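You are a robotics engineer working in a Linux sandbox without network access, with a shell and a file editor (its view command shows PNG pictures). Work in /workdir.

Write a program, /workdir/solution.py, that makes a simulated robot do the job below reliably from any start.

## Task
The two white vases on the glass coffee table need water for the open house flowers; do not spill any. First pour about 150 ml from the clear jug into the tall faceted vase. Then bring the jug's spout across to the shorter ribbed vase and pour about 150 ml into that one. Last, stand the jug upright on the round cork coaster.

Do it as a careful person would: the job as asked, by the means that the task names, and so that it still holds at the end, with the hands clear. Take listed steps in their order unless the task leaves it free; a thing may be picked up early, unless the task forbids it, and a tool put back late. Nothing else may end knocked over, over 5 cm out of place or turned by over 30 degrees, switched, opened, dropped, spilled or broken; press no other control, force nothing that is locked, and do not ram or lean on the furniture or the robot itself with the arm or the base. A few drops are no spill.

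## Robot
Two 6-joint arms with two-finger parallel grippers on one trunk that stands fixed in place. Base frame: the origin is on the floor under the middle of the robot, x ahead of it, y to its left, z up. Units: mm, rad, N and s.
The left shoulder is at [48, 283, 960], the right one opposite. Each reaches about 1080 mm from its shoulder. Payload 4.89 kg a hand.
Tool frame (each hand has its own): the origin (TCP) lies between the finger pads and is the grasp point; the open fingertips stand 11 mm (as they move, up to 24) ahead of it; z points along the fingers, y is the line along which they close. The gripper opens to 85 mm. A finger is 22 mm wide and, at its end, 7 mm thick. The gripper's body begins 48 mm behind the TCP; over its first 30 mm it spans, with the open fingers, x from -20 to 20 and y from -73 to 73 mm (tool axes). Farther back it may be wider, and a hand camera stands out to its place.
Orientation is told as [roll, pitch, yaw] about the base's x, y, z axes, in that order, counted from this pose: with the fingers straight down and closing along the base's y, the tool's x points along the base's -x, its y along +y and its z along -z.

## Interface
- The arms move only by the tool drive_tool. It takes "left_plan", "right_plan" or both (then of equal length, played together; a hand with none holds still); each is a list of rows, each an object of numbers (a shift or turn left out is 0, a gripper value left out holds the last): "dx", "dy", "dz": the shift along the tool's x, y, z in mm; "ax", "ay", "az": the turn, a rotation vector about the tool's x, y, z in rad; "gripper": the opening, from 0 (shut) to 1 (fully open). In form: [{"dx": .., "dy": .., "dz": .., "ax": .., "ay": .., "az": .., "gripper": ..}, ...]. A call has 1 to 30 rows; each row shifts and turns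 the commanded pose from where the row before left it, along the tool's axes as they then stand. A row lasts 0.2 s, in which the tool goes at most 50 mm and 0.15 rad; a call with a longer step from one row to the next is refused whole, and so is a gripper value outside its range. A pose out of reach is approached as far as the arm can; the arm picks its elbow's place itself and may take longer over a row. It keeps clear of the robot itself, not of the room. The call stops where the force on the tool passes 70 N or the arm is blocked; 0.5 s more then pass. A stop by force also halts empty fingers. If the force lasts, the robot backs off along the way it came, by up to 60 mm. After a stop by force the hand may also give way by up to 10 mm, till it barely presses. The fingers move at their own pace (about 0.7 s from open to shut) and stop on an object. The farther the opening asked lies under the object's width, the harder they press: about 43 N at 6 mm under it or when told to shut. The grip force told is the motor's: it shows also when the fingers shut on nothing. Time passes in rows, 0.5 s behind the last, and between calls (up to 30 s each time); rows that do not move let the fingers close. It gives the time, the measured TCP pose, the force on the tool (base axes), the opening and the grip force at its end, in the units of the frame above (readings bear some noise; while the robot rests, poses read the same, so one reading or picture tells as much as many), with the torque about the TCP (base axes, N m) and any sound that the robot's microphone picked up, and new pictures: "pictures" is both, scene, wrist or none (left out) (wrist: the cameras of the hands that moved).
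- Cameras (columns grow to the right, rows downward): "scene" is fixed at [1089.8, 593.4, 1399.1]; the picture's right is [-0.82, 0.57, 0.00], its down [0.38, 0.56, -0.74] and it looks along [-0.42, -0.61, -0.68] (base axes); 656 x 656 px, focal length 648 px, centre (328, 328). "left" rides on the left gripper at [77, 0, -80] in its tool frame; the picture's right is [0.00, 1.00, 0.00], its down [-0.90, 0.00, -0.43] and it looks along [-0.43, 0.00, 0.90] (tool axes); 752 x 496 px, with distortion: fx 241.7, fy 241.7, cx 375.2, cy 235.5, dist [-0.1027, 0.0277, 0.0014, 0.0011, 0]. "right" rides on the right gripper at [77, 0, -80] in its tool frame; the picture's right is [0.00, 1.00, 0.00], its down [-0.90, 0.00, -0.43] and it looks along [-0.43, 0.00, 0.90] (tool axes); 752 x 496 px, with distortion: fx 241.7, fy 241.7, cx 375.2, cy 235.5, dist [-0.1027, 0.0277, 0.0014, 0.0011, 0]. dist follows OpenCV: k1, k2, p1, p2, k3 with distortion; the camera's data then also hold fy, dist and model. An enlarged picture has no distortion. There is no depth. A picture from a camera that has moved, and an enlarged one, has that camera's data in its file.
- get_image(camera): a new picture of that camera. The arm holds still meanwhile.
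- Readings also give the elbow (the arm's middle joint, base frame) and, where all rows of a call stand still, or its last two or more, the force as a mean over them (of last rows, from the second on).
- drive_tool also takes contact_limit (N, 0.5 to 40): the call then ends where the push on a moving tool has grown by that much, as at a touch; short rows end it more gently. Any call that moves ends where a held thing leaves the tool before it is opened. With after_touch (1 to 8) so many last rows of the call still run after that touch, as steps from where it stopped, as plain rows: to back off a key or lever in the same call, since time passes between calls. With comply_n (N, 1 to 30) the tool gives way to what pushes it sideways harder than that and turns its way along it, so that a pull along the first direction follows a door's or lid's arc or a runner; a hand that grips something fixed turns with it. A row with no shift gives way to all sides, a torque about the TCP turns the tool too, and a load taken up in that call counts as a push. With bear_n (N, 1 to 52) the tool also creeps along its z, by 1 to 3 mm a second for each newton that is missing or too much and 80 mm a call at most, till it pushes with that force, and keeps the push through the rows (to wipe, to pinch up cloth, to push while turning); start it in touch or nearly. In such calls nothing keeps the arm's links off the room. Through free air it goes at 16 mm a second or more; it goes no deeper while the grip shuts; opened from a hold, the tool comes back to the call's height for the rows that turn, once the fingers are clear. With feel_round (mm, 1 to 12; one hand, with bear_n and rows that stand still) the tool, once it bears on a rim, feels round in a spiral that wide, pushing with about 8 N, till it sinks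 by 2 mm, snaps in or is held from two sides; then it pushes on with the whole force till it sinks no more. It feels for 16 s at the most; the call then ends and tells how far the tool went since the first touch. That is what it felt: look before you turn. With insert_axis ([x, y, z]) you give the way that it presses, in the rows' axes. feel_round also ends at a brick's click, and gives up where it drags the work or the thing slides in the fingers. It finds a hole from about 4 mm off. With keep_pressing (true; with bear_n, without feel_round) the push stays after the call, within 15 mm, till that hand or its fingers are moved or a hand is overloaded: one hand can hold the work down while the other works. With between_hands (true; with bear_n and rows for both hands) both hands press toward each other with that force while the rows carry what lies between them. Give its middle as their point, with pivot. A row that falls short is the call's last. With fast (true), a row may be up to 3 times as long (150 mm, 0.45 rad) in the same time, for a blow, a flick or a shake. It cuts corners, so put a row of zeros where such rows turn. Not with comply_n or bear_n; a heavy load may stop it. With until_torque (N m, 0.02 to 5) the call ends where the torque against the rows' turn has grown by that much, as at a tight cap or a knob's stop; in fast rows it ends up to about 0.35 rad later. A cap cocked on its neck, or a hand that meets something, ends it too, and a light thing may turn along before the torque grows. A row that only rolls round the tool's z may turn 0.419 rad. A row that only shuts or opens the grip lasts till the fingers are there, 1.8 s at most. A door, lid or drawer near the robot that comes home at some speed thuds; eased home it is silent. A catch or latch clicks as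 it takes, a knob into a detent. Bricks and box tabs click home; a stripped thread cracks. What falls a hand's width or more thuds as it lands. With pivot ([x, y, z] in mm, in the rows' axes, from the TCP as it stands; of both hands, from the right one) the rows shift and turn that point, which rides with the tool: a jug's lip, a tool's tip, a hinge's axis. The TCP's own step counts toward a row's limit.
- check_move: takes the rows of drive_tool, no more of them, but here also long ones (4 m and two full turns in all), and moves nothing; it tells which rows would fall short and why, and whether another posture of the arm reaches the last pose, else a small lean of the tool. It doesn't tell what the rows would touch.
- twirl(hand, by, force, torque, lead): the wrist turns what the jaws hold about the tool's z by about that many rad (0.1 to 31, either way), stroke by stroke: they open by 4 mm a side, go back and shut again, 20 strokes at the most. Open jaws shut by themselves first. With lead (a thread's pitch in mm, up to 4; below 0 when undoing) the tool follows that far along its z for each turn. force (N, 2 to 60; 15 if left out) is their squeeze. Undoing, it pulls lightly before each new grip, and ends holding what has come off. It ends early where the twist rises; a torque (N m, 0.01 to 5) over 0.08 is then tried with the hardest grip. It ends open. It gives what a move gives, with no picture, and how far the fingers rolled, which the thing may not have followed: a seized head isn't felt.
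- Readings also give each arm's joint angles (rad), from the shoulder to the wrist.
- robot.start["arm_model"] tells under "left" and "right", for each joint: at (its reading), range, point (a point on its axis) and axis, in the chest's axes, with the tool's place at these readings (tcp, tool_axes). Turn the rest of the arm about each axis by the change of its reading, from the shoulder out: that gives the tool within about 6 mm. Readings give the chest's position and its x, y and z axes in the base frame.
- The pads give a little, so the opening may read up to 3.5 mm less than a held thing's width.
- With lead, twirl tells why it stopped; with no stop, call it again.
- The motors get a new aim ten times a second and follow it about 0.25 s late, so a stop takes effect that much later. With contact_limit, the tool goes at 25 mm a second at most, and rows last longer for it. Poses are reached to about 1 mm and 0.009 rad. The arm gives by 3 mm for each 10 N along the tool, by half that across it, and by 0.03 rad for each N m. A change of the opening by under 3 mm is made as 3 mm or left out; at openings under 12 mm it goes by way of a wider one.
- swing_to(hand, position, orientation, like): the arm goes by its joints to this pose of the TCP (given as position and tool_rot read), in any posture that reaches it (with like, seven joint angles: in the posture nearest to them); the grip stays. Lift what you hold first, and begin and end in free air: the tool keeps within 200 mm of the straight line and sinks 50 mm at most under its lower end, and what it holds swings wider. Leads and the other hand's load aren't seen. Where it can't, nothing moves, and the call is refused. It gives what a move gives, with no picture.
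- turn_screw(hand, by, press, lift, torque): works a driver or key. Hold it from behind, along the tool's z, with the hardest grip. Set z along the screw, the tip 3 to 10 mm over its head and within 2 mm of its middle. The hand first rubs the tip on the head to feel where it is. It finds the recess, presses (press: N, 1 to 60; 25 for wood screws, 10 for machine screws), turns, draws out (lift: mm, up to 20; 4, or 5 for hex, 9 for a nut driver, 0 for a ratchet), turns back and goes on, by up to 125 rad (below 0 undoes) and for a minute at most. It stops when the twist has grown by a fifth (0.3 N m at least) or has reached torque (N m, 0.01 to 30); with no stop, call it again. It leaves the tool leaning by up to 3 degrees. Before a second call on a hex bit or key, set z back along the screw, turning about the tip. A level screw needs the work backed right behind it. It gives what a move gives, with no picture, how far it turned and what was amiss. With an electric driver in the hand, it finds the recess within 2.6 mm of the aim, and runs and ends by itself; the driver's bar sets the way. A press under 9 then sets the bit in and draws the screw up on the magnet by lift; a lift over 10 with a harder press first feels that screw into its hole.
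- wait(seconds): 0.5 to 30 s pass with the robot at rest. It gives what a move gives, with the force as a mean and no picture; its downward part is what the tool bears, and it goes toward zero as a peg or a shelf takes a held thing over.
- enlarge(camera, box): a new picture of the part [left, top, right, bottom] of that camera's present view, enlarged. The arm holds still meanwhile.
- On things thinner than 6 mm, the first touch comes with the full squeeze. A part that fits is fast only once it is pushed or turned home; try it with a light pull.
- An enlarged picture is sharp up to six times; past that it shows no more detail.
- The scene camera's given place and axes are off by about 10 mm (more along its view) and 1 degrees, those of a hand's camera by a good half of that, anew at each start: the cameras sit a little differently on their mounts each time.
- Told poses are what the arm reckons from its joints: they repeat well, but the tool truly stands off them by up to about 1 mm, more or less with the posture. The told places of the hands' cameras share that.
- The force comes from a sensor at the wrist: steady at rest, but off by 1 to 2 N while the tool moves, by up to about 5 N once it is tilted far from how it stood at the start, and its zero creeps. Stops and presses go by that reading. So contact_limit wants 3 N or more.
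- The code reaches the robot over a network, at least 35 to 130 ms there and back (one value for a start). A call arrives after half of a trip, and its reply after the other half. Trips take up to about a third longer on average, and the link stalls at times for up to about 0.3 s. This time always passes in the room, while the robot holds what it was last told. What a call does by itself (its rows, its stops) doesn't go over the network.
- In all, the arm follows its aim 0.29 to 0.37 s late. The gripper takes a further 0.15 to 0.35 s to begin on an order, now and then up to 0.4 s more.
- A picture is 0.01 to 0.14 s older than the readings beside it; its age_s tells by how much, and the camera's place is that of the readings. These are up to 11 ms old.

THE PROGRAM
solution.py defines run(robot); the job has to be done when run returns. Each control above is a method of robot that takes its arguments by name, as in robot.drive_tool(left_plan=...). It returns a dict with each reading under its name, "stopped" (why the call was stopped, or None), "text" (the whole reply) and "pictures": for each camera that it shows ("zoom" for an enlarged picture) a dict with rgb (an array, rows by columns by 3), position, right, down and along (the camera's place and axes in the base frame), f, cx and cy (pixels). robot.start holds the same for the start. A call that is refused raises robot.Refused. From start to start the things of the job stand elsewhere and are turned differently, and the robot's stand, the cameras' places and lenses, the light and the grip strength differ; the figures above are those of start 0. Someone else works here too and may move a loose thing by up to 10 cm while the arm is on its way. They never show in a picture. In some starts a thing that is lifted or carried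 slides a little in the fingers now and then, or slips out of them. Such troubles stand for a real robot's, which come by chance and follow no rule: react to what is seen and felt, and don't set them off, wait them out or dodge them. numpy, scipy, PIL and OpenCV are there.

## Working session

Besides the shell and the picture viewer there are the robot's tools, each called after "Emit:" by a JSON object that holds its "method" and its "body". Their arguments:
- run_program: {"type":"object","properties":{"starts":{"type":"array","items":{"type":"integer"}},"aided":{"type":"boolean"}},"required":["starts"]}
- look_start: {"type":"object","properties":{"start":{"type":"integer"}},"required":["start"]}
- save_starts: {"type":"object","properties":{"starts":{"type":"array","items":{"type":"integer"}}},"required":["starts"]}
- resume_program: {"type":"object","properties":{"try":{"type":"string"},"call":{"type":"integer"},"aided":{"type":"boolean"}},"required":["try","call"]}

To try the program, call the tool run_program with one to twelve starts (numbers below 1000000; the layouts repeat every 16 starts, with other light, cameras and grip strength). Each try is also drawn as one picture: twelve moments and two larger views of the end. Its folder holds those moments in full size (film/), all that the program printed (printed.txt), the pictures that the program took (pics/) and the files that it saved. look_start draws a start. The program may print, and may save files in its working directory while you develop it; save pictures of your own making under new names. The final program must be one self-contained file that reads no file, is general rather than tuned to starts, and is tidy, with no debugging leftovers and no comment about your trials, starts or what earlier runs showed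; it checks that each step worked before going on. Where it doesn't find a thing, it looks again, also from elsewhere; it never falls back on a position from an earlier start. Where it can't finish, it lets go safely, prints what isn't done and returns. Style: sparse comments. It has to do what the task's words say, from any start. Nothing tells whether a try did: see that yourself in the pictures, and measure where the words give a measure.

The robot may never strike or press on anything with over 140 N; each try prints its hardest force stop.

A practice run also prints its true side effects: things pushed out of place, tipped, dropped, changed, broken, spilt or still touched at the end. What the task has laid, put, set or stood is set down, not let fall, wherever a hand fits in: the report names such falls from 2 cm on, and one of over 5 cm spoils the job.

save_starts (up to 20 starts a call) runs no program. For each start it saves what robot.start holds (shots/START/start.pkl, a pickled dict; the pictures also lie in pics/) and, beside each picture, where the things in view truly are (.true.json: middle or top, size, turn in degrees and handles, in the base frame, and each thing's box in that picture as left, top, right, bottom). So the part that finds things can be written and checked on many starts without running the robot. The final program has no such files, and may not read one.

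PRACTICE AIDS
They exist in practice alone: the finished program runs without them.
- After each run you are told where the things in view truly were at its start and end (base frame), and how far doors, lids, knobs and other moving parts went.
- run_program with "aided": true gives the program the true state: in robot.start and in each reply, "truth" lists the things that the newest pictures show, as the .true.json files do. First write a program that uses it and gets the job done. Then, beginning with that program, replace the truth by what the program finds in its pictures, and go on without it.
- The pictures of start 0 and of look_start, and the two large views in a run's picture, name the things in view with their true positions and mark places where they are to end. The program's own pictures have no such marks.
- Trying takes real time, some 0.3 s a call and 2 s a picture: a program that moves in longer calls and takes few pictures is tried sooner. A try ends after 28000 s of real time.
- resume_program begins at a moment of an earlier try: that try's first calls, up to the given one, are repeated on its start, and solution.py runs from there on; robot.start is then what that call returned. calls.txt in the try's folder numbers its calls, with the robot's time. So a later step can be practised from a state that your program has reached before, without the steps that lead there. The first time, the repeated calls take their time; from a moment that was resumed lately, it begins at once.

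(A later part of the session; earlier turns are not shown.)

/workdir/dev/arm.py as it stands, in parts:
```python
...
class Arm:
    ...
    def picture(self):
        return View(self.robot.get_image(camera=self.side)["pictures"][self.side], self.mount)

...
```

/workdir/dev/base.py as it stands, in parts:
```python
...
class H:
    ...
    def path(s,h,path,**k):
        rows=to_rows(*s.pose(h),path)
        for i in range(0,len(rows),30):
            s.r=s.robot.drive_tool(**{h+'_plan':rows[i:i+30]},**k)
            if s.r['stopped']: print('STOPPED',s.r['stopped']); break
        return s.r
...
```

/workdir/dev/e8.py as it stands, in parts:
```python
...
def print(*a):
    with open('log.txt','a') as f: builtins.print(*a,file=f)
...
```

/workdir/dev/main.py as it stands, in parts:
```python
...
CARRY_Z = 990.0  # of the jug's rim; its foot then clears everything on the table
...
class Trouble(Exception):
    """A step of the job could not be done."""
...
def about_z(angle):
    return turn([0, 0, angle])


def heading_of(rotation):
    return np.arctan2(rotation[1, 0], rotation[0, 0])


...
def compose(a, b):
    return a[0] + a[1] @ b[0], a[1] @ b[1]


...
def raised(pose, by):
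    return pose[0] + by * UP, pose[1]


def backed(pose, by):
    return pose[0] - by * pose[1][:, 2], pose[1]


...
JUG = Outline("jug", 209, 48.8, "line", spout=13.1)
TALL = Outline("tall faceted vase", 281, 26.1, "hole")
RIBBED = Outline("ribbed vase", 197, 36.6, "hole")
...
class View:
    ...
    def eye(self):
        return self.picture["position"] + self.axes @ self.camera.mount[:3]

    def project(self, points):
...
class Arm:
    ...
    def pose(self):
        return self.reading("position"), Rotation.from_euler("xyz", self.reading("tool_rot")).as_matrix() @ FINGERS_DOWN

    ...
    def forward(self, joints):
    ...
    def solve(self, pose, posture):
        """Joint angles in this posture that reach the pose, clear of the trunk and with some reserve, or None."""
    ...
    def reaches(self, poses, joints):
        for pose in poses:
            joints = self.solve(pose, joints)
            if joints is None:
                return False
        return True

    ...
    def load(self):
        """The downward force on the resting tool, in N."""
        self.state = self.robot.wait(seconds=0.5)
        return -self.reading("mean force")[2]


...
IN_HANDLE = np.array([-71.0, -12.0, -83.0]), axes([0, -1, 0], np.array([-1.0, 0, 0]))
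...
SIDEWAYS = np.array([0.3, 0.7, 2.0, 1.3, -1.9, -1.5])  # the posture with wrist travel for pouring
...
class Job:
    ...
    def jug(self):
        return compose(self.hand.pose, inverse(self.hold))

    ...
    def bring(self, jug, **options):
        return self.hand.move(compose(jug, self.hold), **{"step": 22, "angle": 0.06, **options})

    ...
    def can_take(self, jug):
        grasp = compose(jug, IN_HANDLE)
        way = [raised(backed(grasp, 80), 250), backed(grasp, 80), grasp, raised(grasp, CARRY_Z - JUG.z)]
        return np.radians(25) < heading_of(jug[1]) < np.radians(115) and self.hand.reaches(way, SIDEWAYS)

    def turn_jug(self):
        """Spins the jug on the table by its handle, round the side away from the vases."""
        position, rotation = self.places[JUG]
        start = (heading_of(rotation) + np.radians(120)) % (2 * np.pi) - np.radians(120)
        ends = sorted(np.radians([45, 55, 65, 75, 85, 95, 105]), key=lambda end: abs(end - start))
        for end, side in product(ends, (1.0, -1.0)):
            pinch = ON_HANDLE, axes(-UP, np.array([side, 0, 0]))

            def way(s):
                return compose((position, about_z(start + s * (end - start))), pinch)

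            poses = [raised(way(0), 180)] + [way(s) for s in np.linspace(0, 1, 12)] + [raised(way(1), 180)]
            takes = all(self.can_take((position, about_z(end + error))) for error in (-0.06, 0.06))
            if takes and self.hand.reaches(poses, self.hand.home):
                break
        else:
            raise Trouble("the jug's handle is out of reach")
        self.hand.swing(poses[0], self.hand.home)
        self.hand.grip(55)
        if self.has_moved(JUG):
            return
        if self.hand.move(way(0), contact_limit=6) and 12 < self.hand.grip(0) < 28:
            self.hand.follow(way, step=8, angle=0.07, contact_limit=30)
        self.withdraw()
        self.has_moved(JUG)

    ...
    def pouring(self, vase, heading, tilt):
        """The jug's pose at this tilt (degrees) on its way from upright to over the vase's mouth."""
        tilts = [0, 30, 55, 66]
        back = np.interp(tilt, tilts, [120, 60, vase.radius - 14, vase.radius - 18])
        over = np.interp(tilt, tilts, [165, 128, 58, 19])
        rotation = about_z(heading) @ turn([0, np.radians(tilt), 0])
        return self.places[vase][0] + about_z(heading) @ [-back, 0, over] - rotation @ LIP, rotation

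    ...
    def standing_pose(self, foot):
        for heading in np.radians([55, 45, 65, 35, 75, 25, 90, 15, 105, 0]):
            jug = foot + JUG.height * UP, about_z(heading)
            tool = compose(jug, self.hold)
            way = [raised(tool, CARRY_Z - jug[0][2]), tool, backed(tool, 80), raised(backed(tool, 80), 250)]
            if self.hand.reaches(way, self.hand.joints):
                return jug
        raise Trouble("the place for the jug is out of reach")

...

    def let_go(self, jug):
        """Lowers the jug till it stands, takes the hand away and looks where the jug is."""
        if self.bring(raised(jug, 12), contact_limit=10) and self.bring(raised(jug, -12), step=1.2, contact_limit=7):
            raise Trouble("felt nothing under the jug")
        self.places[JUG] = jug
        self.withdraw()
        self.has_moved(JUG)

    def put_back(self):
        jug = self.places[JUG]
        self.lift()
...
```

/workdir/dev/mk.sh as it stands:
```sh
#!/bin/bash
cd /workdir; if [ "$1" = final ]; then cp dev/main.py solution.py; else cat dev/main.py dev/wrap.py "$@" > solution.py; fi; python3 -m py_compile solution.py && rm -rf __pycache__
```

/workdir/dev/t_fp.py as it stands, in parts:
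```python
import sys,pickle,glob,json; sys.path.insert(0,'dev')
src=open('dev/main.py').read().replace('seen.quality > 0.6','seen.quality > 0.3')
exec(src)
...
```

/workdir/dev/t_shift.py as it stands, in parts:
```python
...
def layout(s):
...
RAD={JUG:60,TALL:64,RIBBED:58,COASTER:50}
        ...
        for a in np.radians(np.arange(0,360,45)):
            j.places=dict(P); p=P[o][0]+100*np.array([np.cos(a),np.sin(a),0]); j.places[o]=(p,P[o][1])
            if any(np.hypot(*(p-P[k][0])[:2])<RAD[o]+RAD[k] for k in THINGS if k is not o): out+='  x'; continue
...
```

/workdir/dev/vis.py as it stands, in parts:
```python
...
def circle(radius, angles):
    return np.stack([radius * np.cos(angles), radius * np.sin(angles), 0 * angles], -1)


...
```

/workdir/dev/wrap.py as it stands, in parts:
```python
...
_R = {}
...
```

```bash
cd /workdir; cat > dev/t_why.py <<'E'
import sys; sys.path.insert(0,'/workdir/dev')
from t_shift import *
def why(arm,pose,posture):
    joints=posture
    for _ in range(60):
        position, rotation, points, directions = arm.forward(joints)
        error = np.r_[(pose[0] - position) / 300, Rotation.from_matrix(pose[1] @ rotation.T).as_rotvec()]
        if np.abs(error).max() < 1e-3:
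            w=points[3:,:2]
            r=''
            if not(w[:,0].min()>255 and np.linalg.norm(w,axis=1).min()>295): r+='T(%d,%d)'%(w[:,0].min(),np.linalg.norm(w,axis=1).min())
            if joints[2]<=.25: r+='E%.2f'%joints[2]
            if np.sin(joints[4])*np.sign(posture[4])<=.2: r+='W'
            return joints,r or 'ok'
        J = np.c_[np.cross(directions, position - points) / 300, directions].T
        c = J.T @ np.linalg.solve(J @ J.T + 1e-4 * np.eye(6), error)
        joints = np.clip(joints + c * min(1, 0.4 / np.abs(c).max()), arm.low + 0.05, arm.high - 0.05)
    lim=[i for i in range(6) if min(joints[i]-arm.low[i],arm.high[i]-joints[i])<.051]
    return posture,'X%s/%d'%(''.join(map(str,lim)),np.linalg.norm(error[:3])*300)
if __name__=='__main__':
  for s,a in ((1,0),(0,0),(4,45),(7,315)):
    j=layout(s); a=np.radians(a); j.places[TALL]=(j.places[TALL][0]+100*np.array([np.cos(a),np.sin(a),0]),np.eye(3)); print(s,j.places[TALL][0],j.places[RIBBED][0])
    for h in range(0,130,10):
        jugs=[j.pouring(TALL,np.radians(h),t) for t in (0,30,55,70,80,89)]; tools=[compose(x,j.hold) for x in jugs]
        body = [jug[0] - depth * jug[1][:, 2] for jug in jugs for depth in (30, 100, 160)]
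        body += [backed(tool, by)[0] for tool in tools for by in (0, 80, 160, 240, 320)]
        offsets = np.array(body) - j.places[RIBBED][0]
        room = np.hypot(np.maximum(np.hypot(*offsets.T[:2]) - 50, 0), np.maximum(offsets[:, 2], 0))
        q=j.hand.joints; out=[]
        for t in tools: q,r=why(j.hand,t,q); out.append(r)
        print('  ',h,round(room.min()),out,q)
  for s,a in ((3,180),(5,180),(6,135),(10,180),(15,180)):
    j=layout(s); a=np.radians(a); p,Rr=j.places[JUG]; p=p+100*np.array([np.cos(a),np.sin(a),0]); print(s,p,np.degrees(heading_of(Rr)))
    for h in range(-10,180,15):
        grasp = compose((p,about_z(np.radians(h))), IN_HANDLE)
        way = [raised(backed(grasp, 80), 250), backed(grasp, 80), grasp, raised(grasp, CARRY_Z - JUG.z)]
        q=SIDEWAYS; out=[]
        for t in way: q,r=why(j.hand,t,q); out.append(r)
        print('  ',h,out,q)
E
python3 dev/t_why.py
```

```text
1 [1143.  187.  741.] [948.  76. 657.]
   0 109 ['X2/50', 'X2/207', 'X123/281', 'X123/326', 'X123/355', 'X123/381'] [-0.07  0.47  2.11  1.01 -0.93 -1.57]
   10 95 ['W', 'X2/46', 'X2/236', 'X12/353', 'X123/366', 'X123/390'] [-0.11  1.35  0.56  0.34 -0.07 -1.57]
   20 90 ['ok', 'ok', 'X2/60', 'X/349', 'X2/88', 'X2/410'] [-0.05  1.35  0.46  0.23 -0.3  -1.05]
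   30 90 ['ok', 'ok', 'X/179', 'X2/253', 'X2/102', 'X/390'] [ 0.01  1.29  0.58  0.3  -0.53 -1.05]
   40 90 ['ok', 'ok', 'X2/10', 'X/233', 'X/304', 'X/304'] [ 0.08  1.29  0.58  0.3  -0.78 -1.05]
   50 96 ['ok', 'ok', 'X2/93', 'X2/22', 'X/285', 'X2/180'] [ 0.15  1.35  0.45  0.23 -1.02 -1.05]
   60 110 ['X2/54', 'X/209', 'X2/146', 'X2/34', 'X/246', 'X/348'] [-0.07  0.47  2.11  1.01 -0.93 -1.57]
   70 131 ['X2/56', 'X/362', 'X2/147', 'X/382', 'X/361', 'X/387'] [-0.07  0.47  2.11  1.01 -0.93 -1.57]
   80 156 ['X/514', 'X2/420', 'X/398', 'X2/206', 'X2/103', 'X2/310'] [-0.07  0.47  2.11  1.01 -0.93 -1.57]
   90 181 ['X2/579', 'X2/247', 'X2/203', 'X2/247', 'X2/361', 'X2/103'] [-0.07  0.47  2.11  1.01 -0.93 -1.57]
   100 200 ['X123/676', 'X2/365', 'X2/341', 'X/583', 'X2/411', 'X2/217'] [-0.07  0.47  2.11  1.01 -0.93 -1.57]
   110 204 ['X123/691', 'X123/695', 'X123/665', 'X12/529', 'X2/587', 'X12/526'] [-0.07  0.47  2.11  1.01 -0.93 -1.57]
   120 216 ['X123/706', 'X123/701', 'X123/663', 'X123/648', 'X123/650', 'X123/649'] [-0.07  0.47  2.11  1.01 -0.93 -1.57]
0 [1117.   91.  741.] [987. -44. 657.]
   0 130 ['W', 'X2/107', 'X2/292', 'X12/347', 'X123/340', 'X123/364'] [-0.04  1.42  0.42  0.27  0.04 -1.56]
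   10 111 ['W', 'W', 'X/303', 'X2/363', 'X12/365', 'X123/407'] [ 0.01  1.41  0.33  0.17 -0.18 -1.05]
   20 96 ['ok', 'ok', 'X2/200', 'X/321', 'X2/286', 'X2/91'] [ 0.07  1.3   0.55  0.28 -0.42 -1.05]
   30 90 ['ok', 'ok', 'X/192', 'X/216', 'X/322', 'X/360'] [ 0.13  1.28  0.6   0.31 -0.66 -1.05]
   40 90 ['ok', 'ok', 'X/79', 'X/207', 'X2/53', 'X/340'] [ 0.21  1.31  0.54  0.27 -0.9  -1.05]
   50 90 ['ok', 'ok', 'X/175', 'X2/18', 'X/197', 'X2/42'] [ 0.27  1.42  0.3   0.15 -1.14 -1.05]
   60 90 ['X/244', 'X2/124', 'X/332', 'X2/41', 'X2/44', 'X/353'] [-0.07  0.47  2.11  1.01 -0.93 -1.57]
   70 94 ['X/448', 'X2/253', 'X/375', 'X2/66', 'X/330', 'X2/315'] [-0.07  0.47  2.11  1.01 -0.93 -1.57]
   80 107 ['X2/281', 'X2/362', 'X/506', 'X/394', 'X2/394', 'X2/340'] [-0.07  0.47  2.11  1.01 -0.93 -1.57]
   90 126 ['X12/619', 'X2/575', 'X12/447', 'X12/398', 'X/493', 'X2/342'] [-0.07  0.47  2.11  1.01 -0.93 -1.57]
   100 148 ['X123/684', 'X123/691', 'X12/555', 'X12/500', 'X/605', 'X2/442'] [-0.07  0.47  2.11  1.01 -0.93 -1.57]
   110 171 ['X123/698', 'X123/697', 'X123/665', 'X123/650', 'X2/649', 'X12/597'] [-0.07  0.47  2.11  1.01 -0.93 -1.57]
   120 191 ['X123/712', 'X123/705', 'X123/662', 'X123/644', 'X123/643', 'X123/641'] [-0.07  0.47  2.11  1.01 -0.93 -1.57]
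4 [1087.71   83.71  741.  ] [922. -98. 657.]
   0 160 ['W', 'W', 'X2/186', 'X2/247', 'X2/288', 'X2/330'] [-0.03  1.41  0.31  0.17  0.03 -1.04]
   10 135 ['W', 'W', 'X2/92', 'X2/54', 'X2/179', 'X2/367'] [ 0.02  1.27  0.62  0.32 -0.19 -1.05]
   20 114 ['ok', 'ok', 'ok', 'X2/162', 'X2/36', 'X2/301'] [ 0.05  1.45  0.25  0.13 -0.4  -0.61]
   30 99 ['ok', 'ok', 'ok', 'E0.17', 'X/37', 'X2/104'] [ 0.08  1.49  0.17  0.09 -0.61 -0.35]
   40 92 ['ok', 'ok', 'ok', 'ok', 'X2/12', 'X2/17'] [ 0.14  1.42  0.33  0.17 -0.84 -0.35]
   50 91 ['ok', 'ok', 'ok', 'ok', 'E0.12', 'X/230'] [ 0.18  1.49  0.12  0.04 -1.05 -0.17]
   60 95 ['X/83', 'X2/26', 'X2/10', 'X/43', 'X/182', 'X/187'] [-0.07  0.47  2.11  1.01 -0.93 -1.57]
   70 105 ['X2/63', 'X/361', 'X2/163', 'X2/138', 'X/334', 'X/330'] [-0.07  0.47  2.11  1.01 -0.93 -1.57]
   80 123 ['X2/340', 'X2/359', 'X/414', 'X2/322', 'X2/62', 'X2/318'] [-0.07  0.47  2.11  1.01 -0.93 -1.57]
   90 147 ['X2/589', 'X2/275', 'X2/327', 'X2/121', 'X2/109', 'X2/385'] [-0.07  0.47  2.11  1.01 -0.93 -1.57]
   100 173 ['X123/664', 'X123/661', 'X2/376', 'X12/506', 'X12/426', 'X2/414'] [-0.07  0.47  2.11  1.01 -0.93 -1.57]
   110 189 ['X123/676', 'X123/676', 'X123/643', 'X123/628', 'X12/515', 'X2/342'] [-0.07  0.47  2.11  1.01 -0.93 -1.57]
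   120 200 ['X123/689', 'X123/682', 'X123/639', 'X123/621', 'X123/621', 'X123/620'] [-0.07  0.47  2.11  1.01 -0.93 -1.57]
7 [1115.71   11.29  741.  ] [918. -67. 657.]
   0 95 ['E0.21W', 'X2/114', 'X2/349', 'X123/358', 'X123/385', 'X123/409'] [ 0.06  1.51  0.21  0.16 -0.06 -1.57]
   10 90 ['ok', 'X2/6', 'X2/131', 'X2/392', 'X123/421', 'X123/444'] [ 0.12  1.37  0.52  0.32 -0.29 -1.57]
   20 90 ['ok', 'ok', 'X2/53', 'X2/271', 'X2/198', 'X2/240'] [ 0.17  1.42  0.3   0.15 -0.52 -1.05]
   30 90 ['ok', 'ok', 'X/237', 'X2/230', 'X/392', 'X/429'] [ 0.23  1.41  0.32  0.16 -0.76 -1.05]
   40 92 ['ok', 'X2/48', 'X/231', 'X/360', 'X/388', 'X2/233'] [ 0.34  1.46  0.33  0.22 -1.04 -1.57]
   50 104 ['X/315', 'X/247', 'X2/47', 'X/370', 'X2/156', 'X2/246'] [-0.07  0.47  2.12  1.01 -0.93 -1.57]
   60 122 ['X2/79', 'X/363', 'X2/327', 'X2/131', 'X2/329', 'X2/339'] [-0.07  0.47  2.12  1.01 -0.93 -1.57]
   70 145 ['X2/208', 'X2/240', 'X2/328', 'X/416', 'X2/204', 'X2/320'] [-0.07  0.47  2.12  1.01 -0.93 -1.57]
   80 170 ['X2/245', 'X12/509', 'X12/428', 'X2/176', 'X2/317', 'X2/125'] [-0.07  0.47  2.12  1.01 -0.93 -1.57]
   90 195 ['X123/695', 'X123/631', 'X2/231', 'X2/317', 'X2/408', 'X2/403'] [-0.07  0.47  2.12  1.01 -0.93 -1.57]
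   100 203 ['X123/711', 'X123/714', 'X123/685', 'X123/672', 'X12/543', 'X2/617'] [-0.07  0.47  2.12  1.01 -0.93 -1.57]
   110 213 ['X123/727', 'X123/723', 'X123/685', 'X123/669', 'X123/670', 'X123/670'] [-0.07  0.47  2.12  1.01 -0.93 -1.57]
   120 229 ['X123/742', 'X123/732', 'X123/686', 'X123/666', 'X123/663', 'X123/657'] [-0.07  0.47  2.12  1.01 -0.93 -1.57]
3 [506.09 425.04 669.  ] -78.0
   -10 ['W', 'ok', 'ok', 'ok'] [-0.81  0.56  1.93  0.92  0.99 -1.57]
   5 ['W', 'ok', 'ok', 'ok'] [-0.89  0.47  2.11  1.01  0.81 -1.57]
   20 ['T(218,701)W', 'T(218,701)', 'ok', 'ok'] [-0.96  0.37  2.3   1.1   0.61 -1.57]
   35 ['T(149,645)W', 'T(149,645)', 'T(209,616)', 'T(208,616)'] [-1.    0.28  2.47  1.18  0.39 -1.57]
   50 ['T(97,587)W', 'T(97,587)', 'T(177,580)W', 'T(177,580)W'] [-0.99  0.18  2.63  1.24  0.12 -1.57]
   65 ['X2/80', 'T(68,498)W', 'T(170,530)W', 'T(170,530)'] [-0.87  0.12  2.73  1.28 -0.27 -1.57]
   80 ['X0123/541', 'X012/384', 'T(198,476)', 'T(197,476)'] [-0.58  0.11  2.74  1.28 -0.82 -1.57]
   95 ['X2/35', 'T(162,385)', 'T(254,438)', 'T(254,437)'] [-0.23  0.17  2.64  1.25 -1.43 -1.57]
   110 ['T(238,347)', 'T(239,347)', 'ok', 'ok'] [ 0.03  0.26  2.49  1.19 -1.94 -1.57]
   125 ['ok', 'ok', 'ok', 'ok'] [ 0.16  0.36  2.32  1.11 -2.35 -1.57]
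   140 ['ok', 'ok', 'ok', 'ok'] [ 0.22  0.46  2.14  1.02 -2.67 -1.57]
   155 ['X4/47', 'X4/47', 'X4/3', 'X4/3'] [ 0.3  0.7  2.   1.3 -1.9 -1.5]
   170 ['X45/17', 'X45/17', 'X45/53', 'X45/53'] [ 0.3  0.7  2.   1.3 -1.9 -1.5]
5 [554.  230.5 669. ] 89.99999999999999
   -10 ['W', 'ok', 'ok', 'ok'] [-0.4   0.54  1.98  0.95  0.57 -1.57]
   5 ['W', 'ok', 'ok', 'ok'] [-0.42  0.44  2.16  1.04  0.33 -1.57]
   20 ['W', 'ok', 'W', 'W'] [-0.4   0.36  2.33  1.11  0.05 -1.57]
   35 ['T(240,521)W', 'T(242,521)W', 'W', 'ok'] [-0.32  0.29  2.45  1.17 -0.29 -1.57]
   50 ['T(214,462)', 'T(214,462)', 'ok', 'ok'] [-0.14  0.26  2.5   1.19 -0.73 -1.57]
   65 ['T(234,383)', 'T(234,383)', 'ok', 'ok'] [ 0.09  0.28  2.47  1.17 -1.22 -1.57]
   80 ['T(236,319)', 'T(236,319)', 'ok', 'ok'] [ 0.3   0.34  2.36  1.13 -1.7  -1.57]
   95 ['T(251,284)', 'T(251,284)', 'ok', 'ok'] [ 0.45  0.42  2.21  1.06 -2.11 -1.57]
   110 ['T(286,292)', 'T(286,292)', 'ok', 'ok'] [ 0.53  0.51  2.03  0.97 -2.45 -1.57]
   125 ['ok', 'ok', 'ok', 'ok'] [ 0.57  0.61  1.83  0.87 -2.75 -1.57]
   140 ['X45/54', 'X45/54', 'X4/22', 'X4/22'] [ 0.3  0.7  2.   1.3 -1.9 -1.5]
   155 ['X45/0', 'X15/65', 'X45/42', 'X45/42'] [ 0.3  0.7  2.   1.3 -1.9 -1.5]
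   170 ['X5/0', 'X125/194', 'X15/114', 'X5/0'] [ 0.3  0.7  2.   1.3 -1.9 -1.5]
6 [528.29 251.21 669.  ] 89.99999999999999
   -10 ['W', 'ok', 'ok', 'ok'] [-0.47  0.5   2.05  0.98  0.64 -1.57]
   5 ['W', 'ok', 'ok', 'ok'] [-0.5   0.41  2.23  1.07  0.41 -1.57]
   20 ['W', 'ok', 'W', 'W'] [-0.5   0.32  2.4   1.14  0.15 -1.57]
   35 ['T(201,518)W', 'T(202,518)W', 'W', 'W'] [-0.42  0.24  2.53  1.2  -0.19 -1.57]
   50 ['X2/7', 'T(166,462)W', 'ok', 'ok'] [-0.25  0.21  2.59  1.23 -0.62 -1.57]
   65 ['X2/5', 'T(189,385)', 'ok', 'ok'] [ 0.01  0.22  2.56  1.21 -1.14 -1.57]
   80 ['T(210,315)', 'T(210,315)', 'ok', 'ok'] [ 0.26  0.28  2.46  1.17 -1.65 -1.57]
   95 ['T(225,272)', 'T(225,272)', 'ok', 'ok'] [ 0.43  0.37  2.3   1.1  -2.09 -1.57]
   110 ['T(261,272)', 'T(261,272)', 'ok', 'ok'] [ 0.52  0.46  2.12  1.02 -2.44 -1.57]
   125 ['ok', 'ok', 'ok', 'ok'] [ 0.56  0.56  1.93  0.92 -2.74 -1.57]
   140 ['X45/54', 'X45/54', 'X4/20', 'X4/20'] [ 0.3  0.7  2.   1.3 -1.9 -1.5]
   155 ['X45/1', 'X145/6', 'X45/44', 'X45/44'] [ 0.3  0.7  2.   1.3 -1.9 -1.5]
   170 ['X5/0', 'X15/150', 'X15/37', 'X5/0'] [ 0.3  0.7  2.   1.3 -1.9 -1.5]
10 [481.  230.5 669. ] 89.99999999999999
   -10 ['W', 'ok', 'ok', 'ok'] [-0.47  0.43  2.2   1.05  0.65 -1.57]
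   5 ['W', 'ok', 'ok', 'ok'] [-0.52  0.33  2.38  1.14  0.43 -1.57]
   20 ['T(213,529)W', 'T(213,529)', 'W', 'W'] [-0.52  0.24  2.54  1.21  0.17 -1.57]
   35 ['X2/7', 'T(143,471)W', 'T(238,457)W', 'T(237,457)W'] [-0.43  0.17  2.66  1.25 -0.18 -1.57]
   50 ['X2/78', 'T(97,415)W', 'T(233,414)', 'T(233,414)'] [-0.2   0.14  2.7   1.27 -0.67 -1.57]
   65 ['X2/46', 'T(155,342)', 'T(242,357)', 'T(242,357)'] [ 0.12  0.18  2.64  1.25 -1.25 -1.57]
   80 ['T(163,269)', 'T(163,269)', 'T(241,314)', 'T(242,314)'] [ 0.39  0.26  2.51  1.19 -1.79 -1.57]
   95 ['T(178,222)', 'T(178,222)', 'T(257,293)', 'T(257,293)'] [ 0.55  0.35  2.34  1.12 -2.21 -1.57]
   110 ['T(213,221)', 'T(213,221)', 'ok', 'ok'] [ 0.63  0.44  2.16  1.03 -2.55 -1.57]
   125 ['X4/23', 'X4/23', 'ok', 'ok'] [ 0.66  0.54  1.98  0.94 -2.84 -1.57]
   140 ['X45/42', 'X45/42', 'X4/42', 'X4/42'] [ 0.3  0.7  2.   1.3 -1.9 -1.5]
   155 ['X5/0', 'X5/0', 'X45/22', 'X45/22'] [ 0.3  0.7  2.   1.3 -1.9 -1.5]
   170 ['X5/0', 'X15/103', 'X15/3', 'X5/0'] [ 0.3  0.7  2.   1.3 -1.9 -1.5]
15 [539.  280.5 669. ] 89.99999999999999
   -10 ['W', 'ok', 'ok', 'ok'] [-0.51  0.53  2.    0.96  0.69 -1.57]
   5 ['W', 'ok', 'ok', 'ok'] [-0.56  0.43  2.19  1.05  0.47 -1.57]
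   20 ['W', 'ok', 'ok', 'ok'] [-0.56  0.34  2.36  1.13  0.21 -1.57]
   35 ['T(207,547)W', 'T(207,547)', 'W', 'W'] [-0.51  0.26  2.5   1.19 -0.1  -1.57]
   50 ['T(166,490)W', 'T(166,490)W', 'ok', 'ok'] [-0.36  0.21  2.58  1.22 -0.51 -1.57]
   65 ['X2/13', 'T(177,415)', 'ok', 'ok'] [-0.12  0.22  2.57  1.22 -1.02 -1.57]
   80 ['T(221,344)', 'T(221,344)', 'ok', 'ok'] [ 0.14  0.27  2.48  1.18 -1.54 -1.57]
   95 ['T(236,298)', 'T(236,298)', 'ok', 'ok'] [ 0.33  0.35  2.34  1.12 -1.99 -1.57]
   110 ['T(271,292)', 'T(271,292)', 'ok', 'ok'] [ 0.44  0.44  2.16  1.04 -2.36 -1.57]
   125 ['ok', 'ok', 'ok', 'ok'] [ 0.49  0.54  1.98  0.95 -2.67 -1.57]
   140 ['X4/44', 'X4/44', 'X4/5', 'X4/5'] [ 0.3  0.7  2.   1.3 -1.9 -1.5]
   155 ['X45/19', 'X45/19', 'X45/52', 'X45/52'] [ 0.3  0.7  2.   1.3 -1.9 -1.5]
   170 ['X5/0', 'X15/109', 'X15/21', 'X5/0'] [ 0.3  0.7  2.   1.3 -1.9 -1.5]
```

```bash
cd /workdir; cat > dev/t_top.py <<'E'
import sys; sys.path.insert(0,'/workdir/dev')
from t_shift import *
ims=[]
for s in (0,3,6,10):
    j=layout(s); v=j.scene.wide
    g=np.mgrid[1500:200:-2.5,900:-600:-2.5]; P=np.stack([g[0],g[1],0*g[0]+460],-1)
    px=v.project(P).astype(np.float32); im=cv2.remap(v.picture['rgb'],px[...,0],px[...,1],cv2.INTER_LINEAR).copy()
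    for o,p in j.places.items():
        c=(int((900-p[0][1])/2.5),int((1500-p[0][0])/2.5)); cv2.circle(im,c,int(RAD[o]/2.5),(255,0,0),1); cv2.circle(im,c,int((RAD[o]+100)/2.5),(0,255,0),1)
    ims.append(im)
cv2.imwrite('/tmp/top.png',np.vstack([np.hstack(ims[:2]),np.hstack(ims[2:])])[...,::-1])
E
python3 dev/t_top.py
```

```text
(no output)
```

View /tmp/top.png

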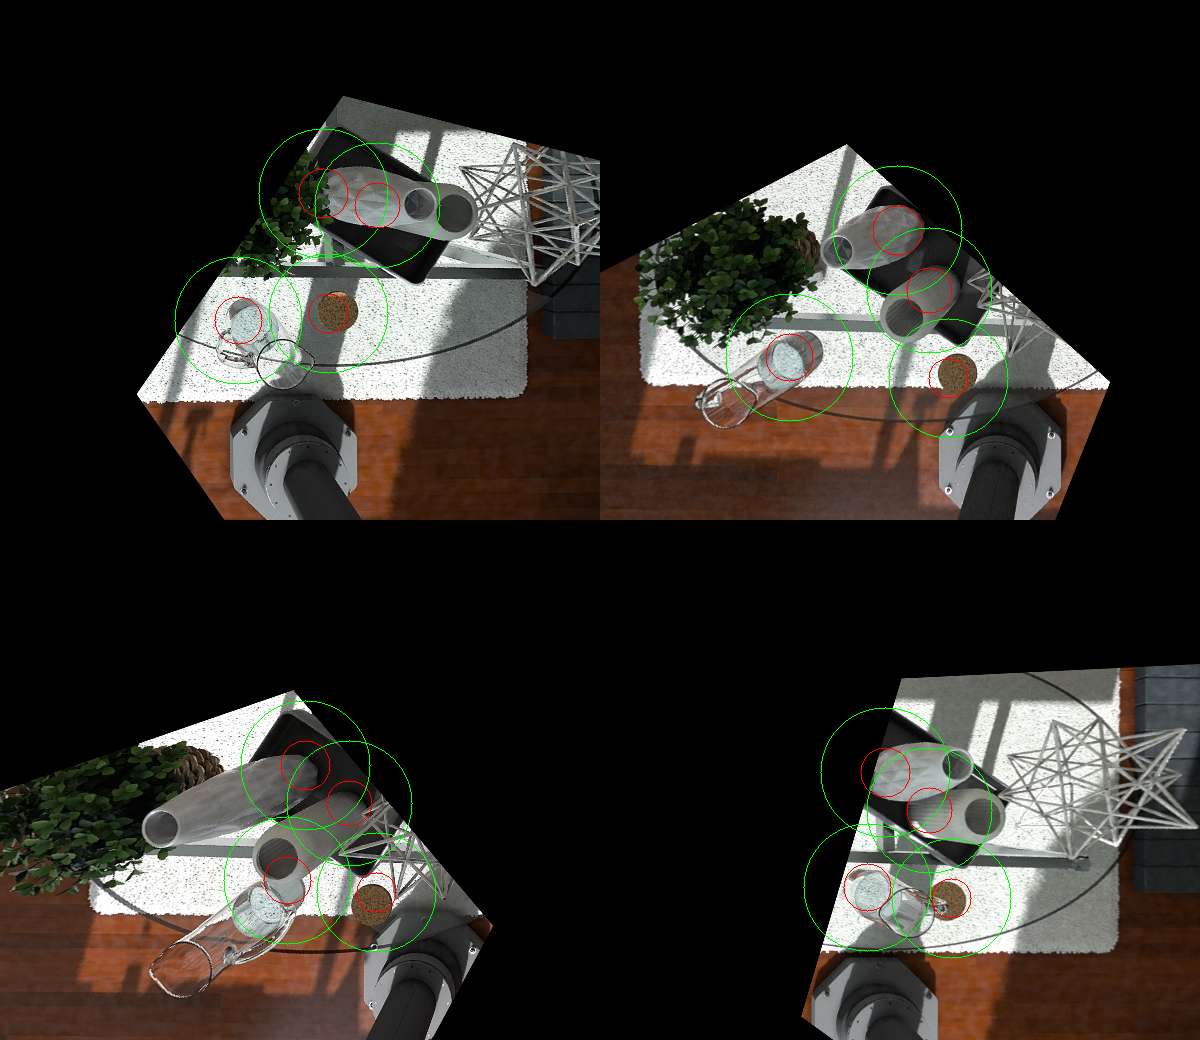

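```bash
cd /workdir; grep -h -A1 "^stopped" runs/01[6-9]*/log.txt | cut -c1-200 | head -70; tail -25 runs/020_start100/calls.txt | cut -c1-220
```

```text
stopped stopped in row 6 (left hand): the force on the tool changed by as much as was asked; the commanded pose now lies on the row's line, as far along as the tool got [ 678.  -132.1  592. ] [ -89.5 
grip 237.7 35 34.7 [-3.8 -5.7 -3.4]
--
stopped stopped in row 7 (left hand): the force on the tool changed by as much as was asked; the commanded pose now lies on the row's line, as far along as the tool got [ 681.  -119.4  591.9] [ -89.7 
grip 257.5 35 34.7 [ 4.1  1.3 -6.1]
--
stopped stopped in row 9 (left hand): the force on the tool changed by as much as was asked; the commanded pose now lies on the row's line, as far along as the tool got [671.8 -69.1 591.4] [ -89.5    
grip 270.6 35 34.8 [0.3 0.3 0.8]
--
stopped stopped in row 2 (left hand): the force on the tool changed by as much as was asked; the commanded pose now lies on the row's line, as far along as the tool got [577.8  -1.6 591.5] [ -89.5    
grip 263.6 35 34.8 [ 0.4  0.3 -1.7]
--
stopped stopped in row 5 (left hand): the force on the tool changed by as much as was asked; the commanded pose now lies on the row's line, as far along as the tool got [687.4  14.8 592.1] [ -89.5    
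grip 304.4 35 35.4 [0.7 1.4 2.7]
--
stopped stopped in row 5 (left hand): the force on the tool changed by as much as was asked; the commanded pose now lies on the row's line, as far along as the tool got [695.7 -53.8 592.1] [ -89.3    
grip 249.0 35 35.5 [ 3.3 -1.1  1.4]
--
stopped stopped in row 6 (left hand): the force on the tool changed by as much as was asked; the commanded pose now lies on the row's line, as far along as the tool got [720.4  23.4 591.9] [ -89.5    
grip 290.7 35 34.8 [ 1.3 -1.7 -1. ]
--
stopped stopped in row 3 (left hand): the force on the tool changed by as much as was asked; the commanded pose now lies on the row's line, as far along as the tool got [514.8 -30.4 592.1] [ -89.2    
grip 402.4 35 35.7 [1.  0.4 0.5]
--
stopped stopped in row 12 (left hand): the force on the tool changed by as much as was asked; the commanded pose now lies on the row's line, as far along as the tool got [ 680.  -346.8  591. ] [ -88.9
grip 355.0 35 34.8 [ 0.6 -2.2  3.4]
--
stopped stopped in row 3 (left hand): the force on the tool changed by as much as was asked; the commanded pose now lies on the row's line, as far along as the tool got [ 591.5 -145.4  591. ] [ -89.4 
grip 303.0 35 35.2 [-6.2 -0.6 -0.8]
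--
stopped stopped in row 7 (left hand): the force on the tool changed by as much as was asked; the commanded pose now lies on the row's line, as far along as the tool got [530.3 -96.1 591.8] [ -89.3    
grip 302.7 35 35.1 [ 2.6  0.  -1.7]
--
stopped stopped in row 3 (left hand): the force on the tool changed by as much as was asked; the commanded pose now lies on the row's line, as far along as the tool got [ 669.  -247.1  592.1] [ -90.1 
grip 330.8 35 34.7 [ 1.1 -1.5 -1.4]
--
stopped stopped in row 3 (left hand): the force on the tool changed by as much as was asked; the commanded pose now lies on the row's line, as far along as the tool got [650.9 -81.6 591.4] [ -90.1    
grip 299.6 35 34.8 [-1.3 -1.6  1.8]
--
stopped stopped in row 5 (left hand): the force on the tool changed by as much as was asked; the commanded pose now lies on the row's line, as far along as the tool got [665.6 -81.2 591.7] [ -89.3    
grip 286.1 35 35.6 [-2.  -0.9 -0.8]
--
stopped stopped in row 3 (left hand): the force on the tool changed by as much as was asked; the commanded pose now lies on the row's line, as far along as the tool got [514.8 -33.6 591.9] [ -89.6    
grip 298.8 35 34.8 [0.8 4.6 0.3]
--
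stopped stopped in row 9 (left hand): the force on the tool changed by as much as was asked; the commanded pose now lies on the row's line, as far along as the tool got [677.6  29.8 591.7] [ -89.4    
grip 285.2 35 35.2 [-2.9  2.5 -1.6]
--
stopped stopped in row 3 (left hand): the force on the tool changed by as much as was asked; the commanded pose now lies on the row's line, as far along as the tool got [709.2 175.  587.1] [-89.7   0.
grip 120.3 35 34.9 [-1.6 -2.   0.6]
--
stopped stopped in row 9 (left hand): the force on the tool changed by as much as was asked; the commanded pose now lies on the row's line, as far along as the tool got [664.7 160.5 586.8] [-89.9   1.
grip 187.6 35 34.8 [ 1.7  0.9 -0.3]
--
stopped stopped in row 7 (left hand): the force on the tool changed by as much as was asked; the commanded pose now lies on the row's line, as far along as the tool got [617.1 111.4 586.8] [-89.3   1.
grip 378.7 35 35.0 [-1.3  0.6 -7.3]
--
stopped stopped in row 8 (left hand): the force on the tool changed by as much as was asked; the commanded pose now lies on the row's line, as far along as the tool got [785.2 257.6 587.1] [-89.4   1.
grip 118.2 35 34.8 [-1.1  4.3 -0.2]
--
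stopped stopped in row 6 (left hand): the force on the tool changed by as much as was asked; the commanded pose now lies on the row's line, as far along as the tool got [589.6 160.4 586.3] [-90.2   1.
grip 278.9 35 35.6 [ -0.4 -10.3   2.8]
243 307.8 s wait
244 308.9 s wait
245 310.0 s wait
246 311.1 s wait
247 312.2 s wait
248 313.7 s drive_tool
249 318.8 s drive_tool
250 323.9 s drive_tool
251 327.4 s drive_tool
252 329.8 s drive_tool
253 329.9 s enlarge
254 333.7 s drive_tool
255 333.8 s enlarge
256 334.0 s enlarge
257 336.1 s drive_tool
258 336.2 s enlarge
259 338.9 s drive_tool
260 343.0 s drive_tool
261 344.9 s drive_tool
262 346.6 s drive_tool
263 349.7 s drive_tool
264 352.9 s drive_tool
265 353.1 s enlarge
266 353.2 s enlarge
267 353.5 s enlarge
```

```bash
cd /workdir; for f in runs/01[6-9]*/log.txt; do grep "^stopped" $f | sed 's/.*tool got//' ; done; grep -v "^ w" runs/019*/log.txt | grep -c . ; ls runs | tail -12
```

```text
 [ 678.  -132.1  592. ] [ -89.5    1.7 -123. ] [-4.1 -3.5 -1.6]
 [ 681.  -119.4  591.9] [ -89.7    1.8 -123. ] [ 4.9  2.  -4.8]
 [671.8 -69.1 591.4] [ -89.5    2.  -123.5] [2.6 0.5 1.8]
 [577.8  -1.6 591.5] [ -89.5    1.8 -123.2] [-0.1  0.5 -0.1]
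 [687.4  14.8 592.1] [ -89.5    1.9 -122.6] [2.  0.8 3.3]
 [695.7 -53.8 592.1] [ -89.3    1.8 -123.5] [ 1.6 -0.8  2.8]
 [720.4  23.4 591.9] [ -89.5    1.5 -123.4] [ 2.3 -1.3 -0.7]
 [514.8 -30.4 592.1] [ -89.2    1.8 -132.4] [ 1.2 -0.2  2.9]
 [ 680.  -346.8  591. ] [ -88.9    4.1 -123.8] [ 1.5 -2.4  3.2]
 [ 591.5 -145.4  591. ] [ -89.4    1.8 -122.7] [-3.7 -1.2  0.4]
 [530.3 -96.1 591.8] [ -89.3    2.3 -132.9] [3.2 0.6 0.8]
 [ 669.  -247.1  592.1] [ -90.1    2.1 -122.4] [ 2.9 -1.2 -1.6]
 [650.9 -81.6 591.4] [ -90.1    1.7 -123.4] [-0.4 -0.6  4.8]
 [665.6 -81.2 591.7] [ -89.3    1.8 -122.8] [-1.7 -1.8  0.5]
 [514.8 -33.6 591.9] [ -89.6    2.4 -131.7] [2.  5.2 2.6]
 [677.6  29.8 591.7] [ -89.4    1.7 -122.9] [-2.   3.   0.2]
 [709.2 175.  587.1] [-89.7   0.9 -72.5] [-3.  -0.6 -4.2]
 [664.7 160.5 586.8] [-89.9   1.4 -89.8] [-0.3  1.7 -0.7]
 [617.1 111.4 586.8] [-89.3   1.3 -85.8] [-0.1  0.  -7.3]
 [785.2 257.6 587.1] [-89.4   1.2 -74. ] [0.9 5.6 0.1]
 [589.6 160.4 586.3] [-90.2   1.6 -87.8] [-3.8 -9.3  0.8]
434
018_start58
018_start59
019_start67
019_start68
019_start69
019_start70
019_start71
019_start74
020_start100
020_start101
020_start102
020_start103
```

```bash
cd /workdir; python3 - <<'E'
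import re
s=open('dev/main.py').read()
s=s.replace("""< np.radians(115) and self.hand.reaches(way, SIDEWAYS)""","""< np.radians(135) and self.hand.reaches(way, SIDEWAYS)""")
s=s.replace("""        for end, side in product(ends, (1.0, -1.0)):""","""        for end, side in product([*ends, *np.radians([112, 119, 126])], (1.0, -1.0)):""")
old=s[s.index("    def let_go(self, jug):"):s.index("        self.places[JUG] = jug\n")]
new='''    def let_go(self, jug):
        """Lowers the jug till it stands, takes the hand away and looks where the jug is."""
        hanging = self.hand.load()
        for height, step, limit in ((12, 22, 10), (-12, 1.2, 7), (-12, 1.2, 7)):
            touched = not self.bring(raised(jug, height), step=step, contact_limit=limit)
            if touched and hanging - self.hand.load() > 4:
                break
        else:
            raise Trouble("felt nothing under the jug")
'''
s=s.replace(old,new)
s=s.replace("for heading in np.radians([55, 45, 65, 35, 75, 25, 90, 15, 105, 0]):","for heading in np.radians([55, 45, 65, 35, 75, 25, 90, 15, 105, 0, 120]):")
open('dev/main.py','w').write(s)
E
sed -i 's/p=P\[o\]\[0\]+100\*/p=P[o][0]+float(sys.argv[1])*/' dev/t_shift.py; python3 dev/t_shift.py 100; python3 dev/t_shift.py 60
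```

```text
 0 | jug   t  t  t  t  t  t  t  t | tall   . 50 40 40 40  x  x  x | ribb   .  x  x  x 40 40  .  . | coas   +  +  +  +  +  +  +  +
 1 | jug   +  +  +  +  +  +  +  + | tall   . 60 40 40  x  x  x  . | ribb   x  x  x 40 40 40 40 40 | coas   +  +  +  +  +  +  +  +
 2 | jug   +  +  +  +  +  +  +  + | tall   .  . 40 40  x  x  x  . | ribb   x  x  x 40 40 40 40 40 | coas   +  +  +  +  +  +  +  +
 3 | jug   t  t  t  t  t  t  t  t | tall  40 40 40 40  x  x 40 40 | ribb   x  x 40 40 40 40 40 40 | coas   +  +  +  .  +  +  +  +
 4 | jug   t  t  t  t  t  t  t  t | tall   .  . 40 40  x  x  x  . | ribb   x  x  x 40 40 40 40  . | coas   .  +  +  +  +  +  .  .
 5 | jug   +  +  +  +  t  t  +  + | tall  40 40 40 40  x  x  x 40 | ribb   x  x  x 40 40 40 40 40 | coas   +  +  +  +  +  +  +  +
 6 | jug   +  +  +  .  .  .  t  + | tall  40 40 40 40  x  x  x 40 | ribb   x  x  x 40 40 40 40 40 | coas   +  +  +  +  +  +  +  +
 7 | jug   t  t  t  t  t  t  t  t | tall   .  . 40 40 40  x  .  . | ribb   .  x 40 40 40 40 40  . | coas   +  +  +  +  +  +  +  +
 8 | jug   +  +  +  +  +  +  +  + | tall  60 40 40 40  x  x  x 40 | ribb   x  x  x 40 40 40 40 40 | coas   +  +  +  +  +  +  +  +
 9 | jug   +  +  +  +  +  +  +  + | tall  60 40 40 40  x  x  x 40 | ribb   x  x  x 40 40 40 40 40 | coas   +  +  +  +  +  +  +  +
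10 | jug   +  +  +  .  .  .  t  + | tall  40 40 40 40  x  x  x 40 | ribb   x  x  x 40 40 40 40 40 | coas   +  +  +  .  +  +  +  +
11 | jug   +  +  +  +  +  +  +  + | tall  60 40 40 40  x  x  x 40 | ribb   x  x  x 40 40 40 40 40 | coas   +  +  +  +  +  +  +  +
12 | jug   +  +  +  +  +  +  +  + | tall   . 40 40 40  x  x  x  . | ribb   x  x  x 40 40 40 40 40 | coas   +  +  +  +  +  +  +  +
13 | jug   +  +  +  +  +  +  +  + | tall   . 40 40 40  x  x  x  . | ribb   x  x  x 40 40 40 40 40 | coas   +  +  +  +  +  +  +  +
14 | jug   +  +  +  +  +  +  x  + | tall   . 40 40 40  x  x  x  . | ribb   x  x  x 40 40 40 40 40 | coas   +  +  x  +  +  +  +  +
15 | jug   +  +  +  +  t  t  +  + | tall  40 40 40 40 40  x  x 40 | ribb  40  x  x 40 40 40 40 40 | coas   +  +  +  +  +  +  +  +
 0 | jug   t  t  t  t  t  t  t  t | tall   . 40 40 40 40  x  x  x | ribb   .  x  x  x 40 40 40  . | coas   +  +  +  +  +  +  +  +
 1 | jug   +  +  +  +  +  +  +  + | tall   . 40 40 40  x  x  x 50 | ribb   x  x  x 40 40 40 40 40 | coas   +  +  +  +  +  +  +  +
 2 | jug   +  +  +  +  +  +  +  + | tall   . 50 40 40  x  x  x 50 | ribb   x  x  x 40 40 40 40 40 | coas   +  +  +  +  +  +  +  +
 3 | jug   t  t  t  t  t  t  t  t | tall  40 40 40 40  x  x 40 40 | ribb   x  x 40 40 40 40 40 40 | coas   +  +  +  +  +  +  +  +
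 4 | jug   t  t  t  t  t  t  t  t | tall   . 40 40 40  x  x  x  . | ribb   x  x  x 40 40 40 40 40 | coas   +  +  +  +  +  +  +  +
 5 | jug   +  +  +  +  +  +  +  + | tall  40 40 40 40  x  x  x 40 | ribb   x  x  x 40 40 40 40 40 | coas   +  +  +  +  +  +  +  +
 6 | jug   +  +  +  t  .  t  t  + | tall  40 40 40 40  x  x  x 40 | ribb   x  x  x 40 40 40 40 40 | coas   +  +  +  +  +  +  +  +
 7 | jug   t  t  t  t  t  t  t  t | tall   .  . 40 40 40 40 40  . | ribb  40 40 40 40 40 40 40 40 | coas   +  +  +  +  +  +  +  +
 8 | jug   +  +  +  +  +  +  +  + | tall  40 40 40 40  x  x  x 40 | ribb   x  x  x 40 40 40 40 40 | coas   +  +  +  +  +  +  +  +
 9 | jug   +  +  +  +  +  +  +  + | tall  40 40 40 40  x  x  x 40 | ribb   x  x  x 40 40 40 40 40 | coas   +  +  +  +  +  +  +  +
10 | jug   +  +  +  t  .  .  t  + | tall  40 40 40 40  x  x  x 40 | ribb   x  x  x 40 40 40 40 40 | coas   +  +  +  +  +  +  +  +
11 | jug   +  +  +  +  +  +  +  + | tall  40 40 40 40  x  x  x 40 | ribb   x  x  x 40 40 40 40 40 | coas   +  +  +  +  +  +  +  +
12 | jug   +  +  +  +  +  +  +  + | tall  40 40 40 40  x  x  x 40 | ribb   x  x  x 40 40 40 40 40 | coas   +  +  +  +  +  +  +  +
13 | jug   +  +  +  +  +  +  +  + | tall  40 40 40 40  x  x  x 40 | ribb   x  x  x 40 40 40 40 40 | coas   +  +  +  +  +  +  +  +
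14 | jug   +  +  +  +  +  +  +  + | tall  40 40 40 40  x  x  x 40 | ribb   x  x  x 40 40 40 40 40 | coas   +  +  +  +  +  +  +  +
15 | jug   +  +  +  +  +  +  +  + | tall  40 40 40 40 40  x 40 40 | ribb  40  x 40 40 40 40 40 40 | coas   +  +  +  +  +  +  +  +
```

```bash
cd /workdir; cat > dev/fake2.py <<'E'


# fakes a bad hold at the first pick-up, before the second pour and over the coaster
_R['snap'] = True
_ch = Job.check_hold
def check_hold(self):
    r = _ch(self); _R['n'] = _R.get('n', 0) + 1
    return r and _R['n'] not in (1, 4)
Job.check_hold = check_hold
E
dev/mk.sh dev/fake2.py
```

```text
(no output)
```

Emit:
{"method": "run_program", "body": {"starts": [75,83], "aided": true}}

```text
start 75: the program ran to its end; ended at 448 s after 325 calls; force stops 0; side effects: none; picture: runs/021_start75/film.png
truly, at the start (base frame, mm): water jug middle [730.0, 328.0, 565.0], turned -90.0 degrees; tall faceted vase middle [1017.0, 309.0, 603.0], turned -90.0 degrees; ribbed vase middle [922.0, 198.0, 561.0], turned -90.0 degrees; coaster top [706.0, 92.0, 466.0], turned -180.0 degrees
truly, at the end (base frame, mm): water jug middle [692.0, 71.0, 571.0], turned -126.0 degrees; tall faceted vase middle [1017.0, 309.0, 603.0], turned -90.0 degrees; ribbed vase middle [922.0, 198.0, 561.0], turned -90.0 degrees; coaster top [706.0, 92.0, 466.0], turned 180.0 degrees; coaster middle [706.0, 92.0, 463.0], turned 180.0 degrees
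truly, parts that move: boxwood sprigs turns from -10 (shut) to 10 (open) degrees: 0 at the start, 0 to 0.3 on the way, 0.3 at the end
Poured about 149 ml into the tall faceted vase.
Poured about 150 ml into the ribbed vase.
The jug stands on the coaster.

start 83: the program ran to its end; ended at 519 s after 345 calls; force stops 0; side effects: none; picture: runs/021_start83/film.png
truly, at the start (base frame, mm): water jug middle [601.0, 449.0, 565.0], turned 102.0 degrees; tall faceted vase middle [924.0, 157.0, 603.0], turned 6.0 degrees; ribbed vase middle [773.0, 76.0, 561.0], turned -90.0 degrees; coaster top [555.0, 28.0, 466.0], turned 17.0 degrees
truly, at the end (base frame, mm): water jug middle [625.0, 406.0, 565.0], turned -81.0 degrees; tall faceted vase middle [924.0, 157.0, 603.0], turned 6.0 degrees; ribbed vase middle [773.0, 76.0, 561.0], turned -90.0 degrees; coaster top [555.0, 28.0, 466.0], turned 17.0 degrees
truly, parts that move: boxwood sprigs turns from -10 (shut) to 10 (open) degrees: 0 at the start, 0 to 0.3 on the way, 0.3 at the end
Poured about 148 ml into the tall faceted vase.
Stopped: could not get hold of the jug. Not done: pour into the ribbed vase; stand the jug on the coaster.
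```

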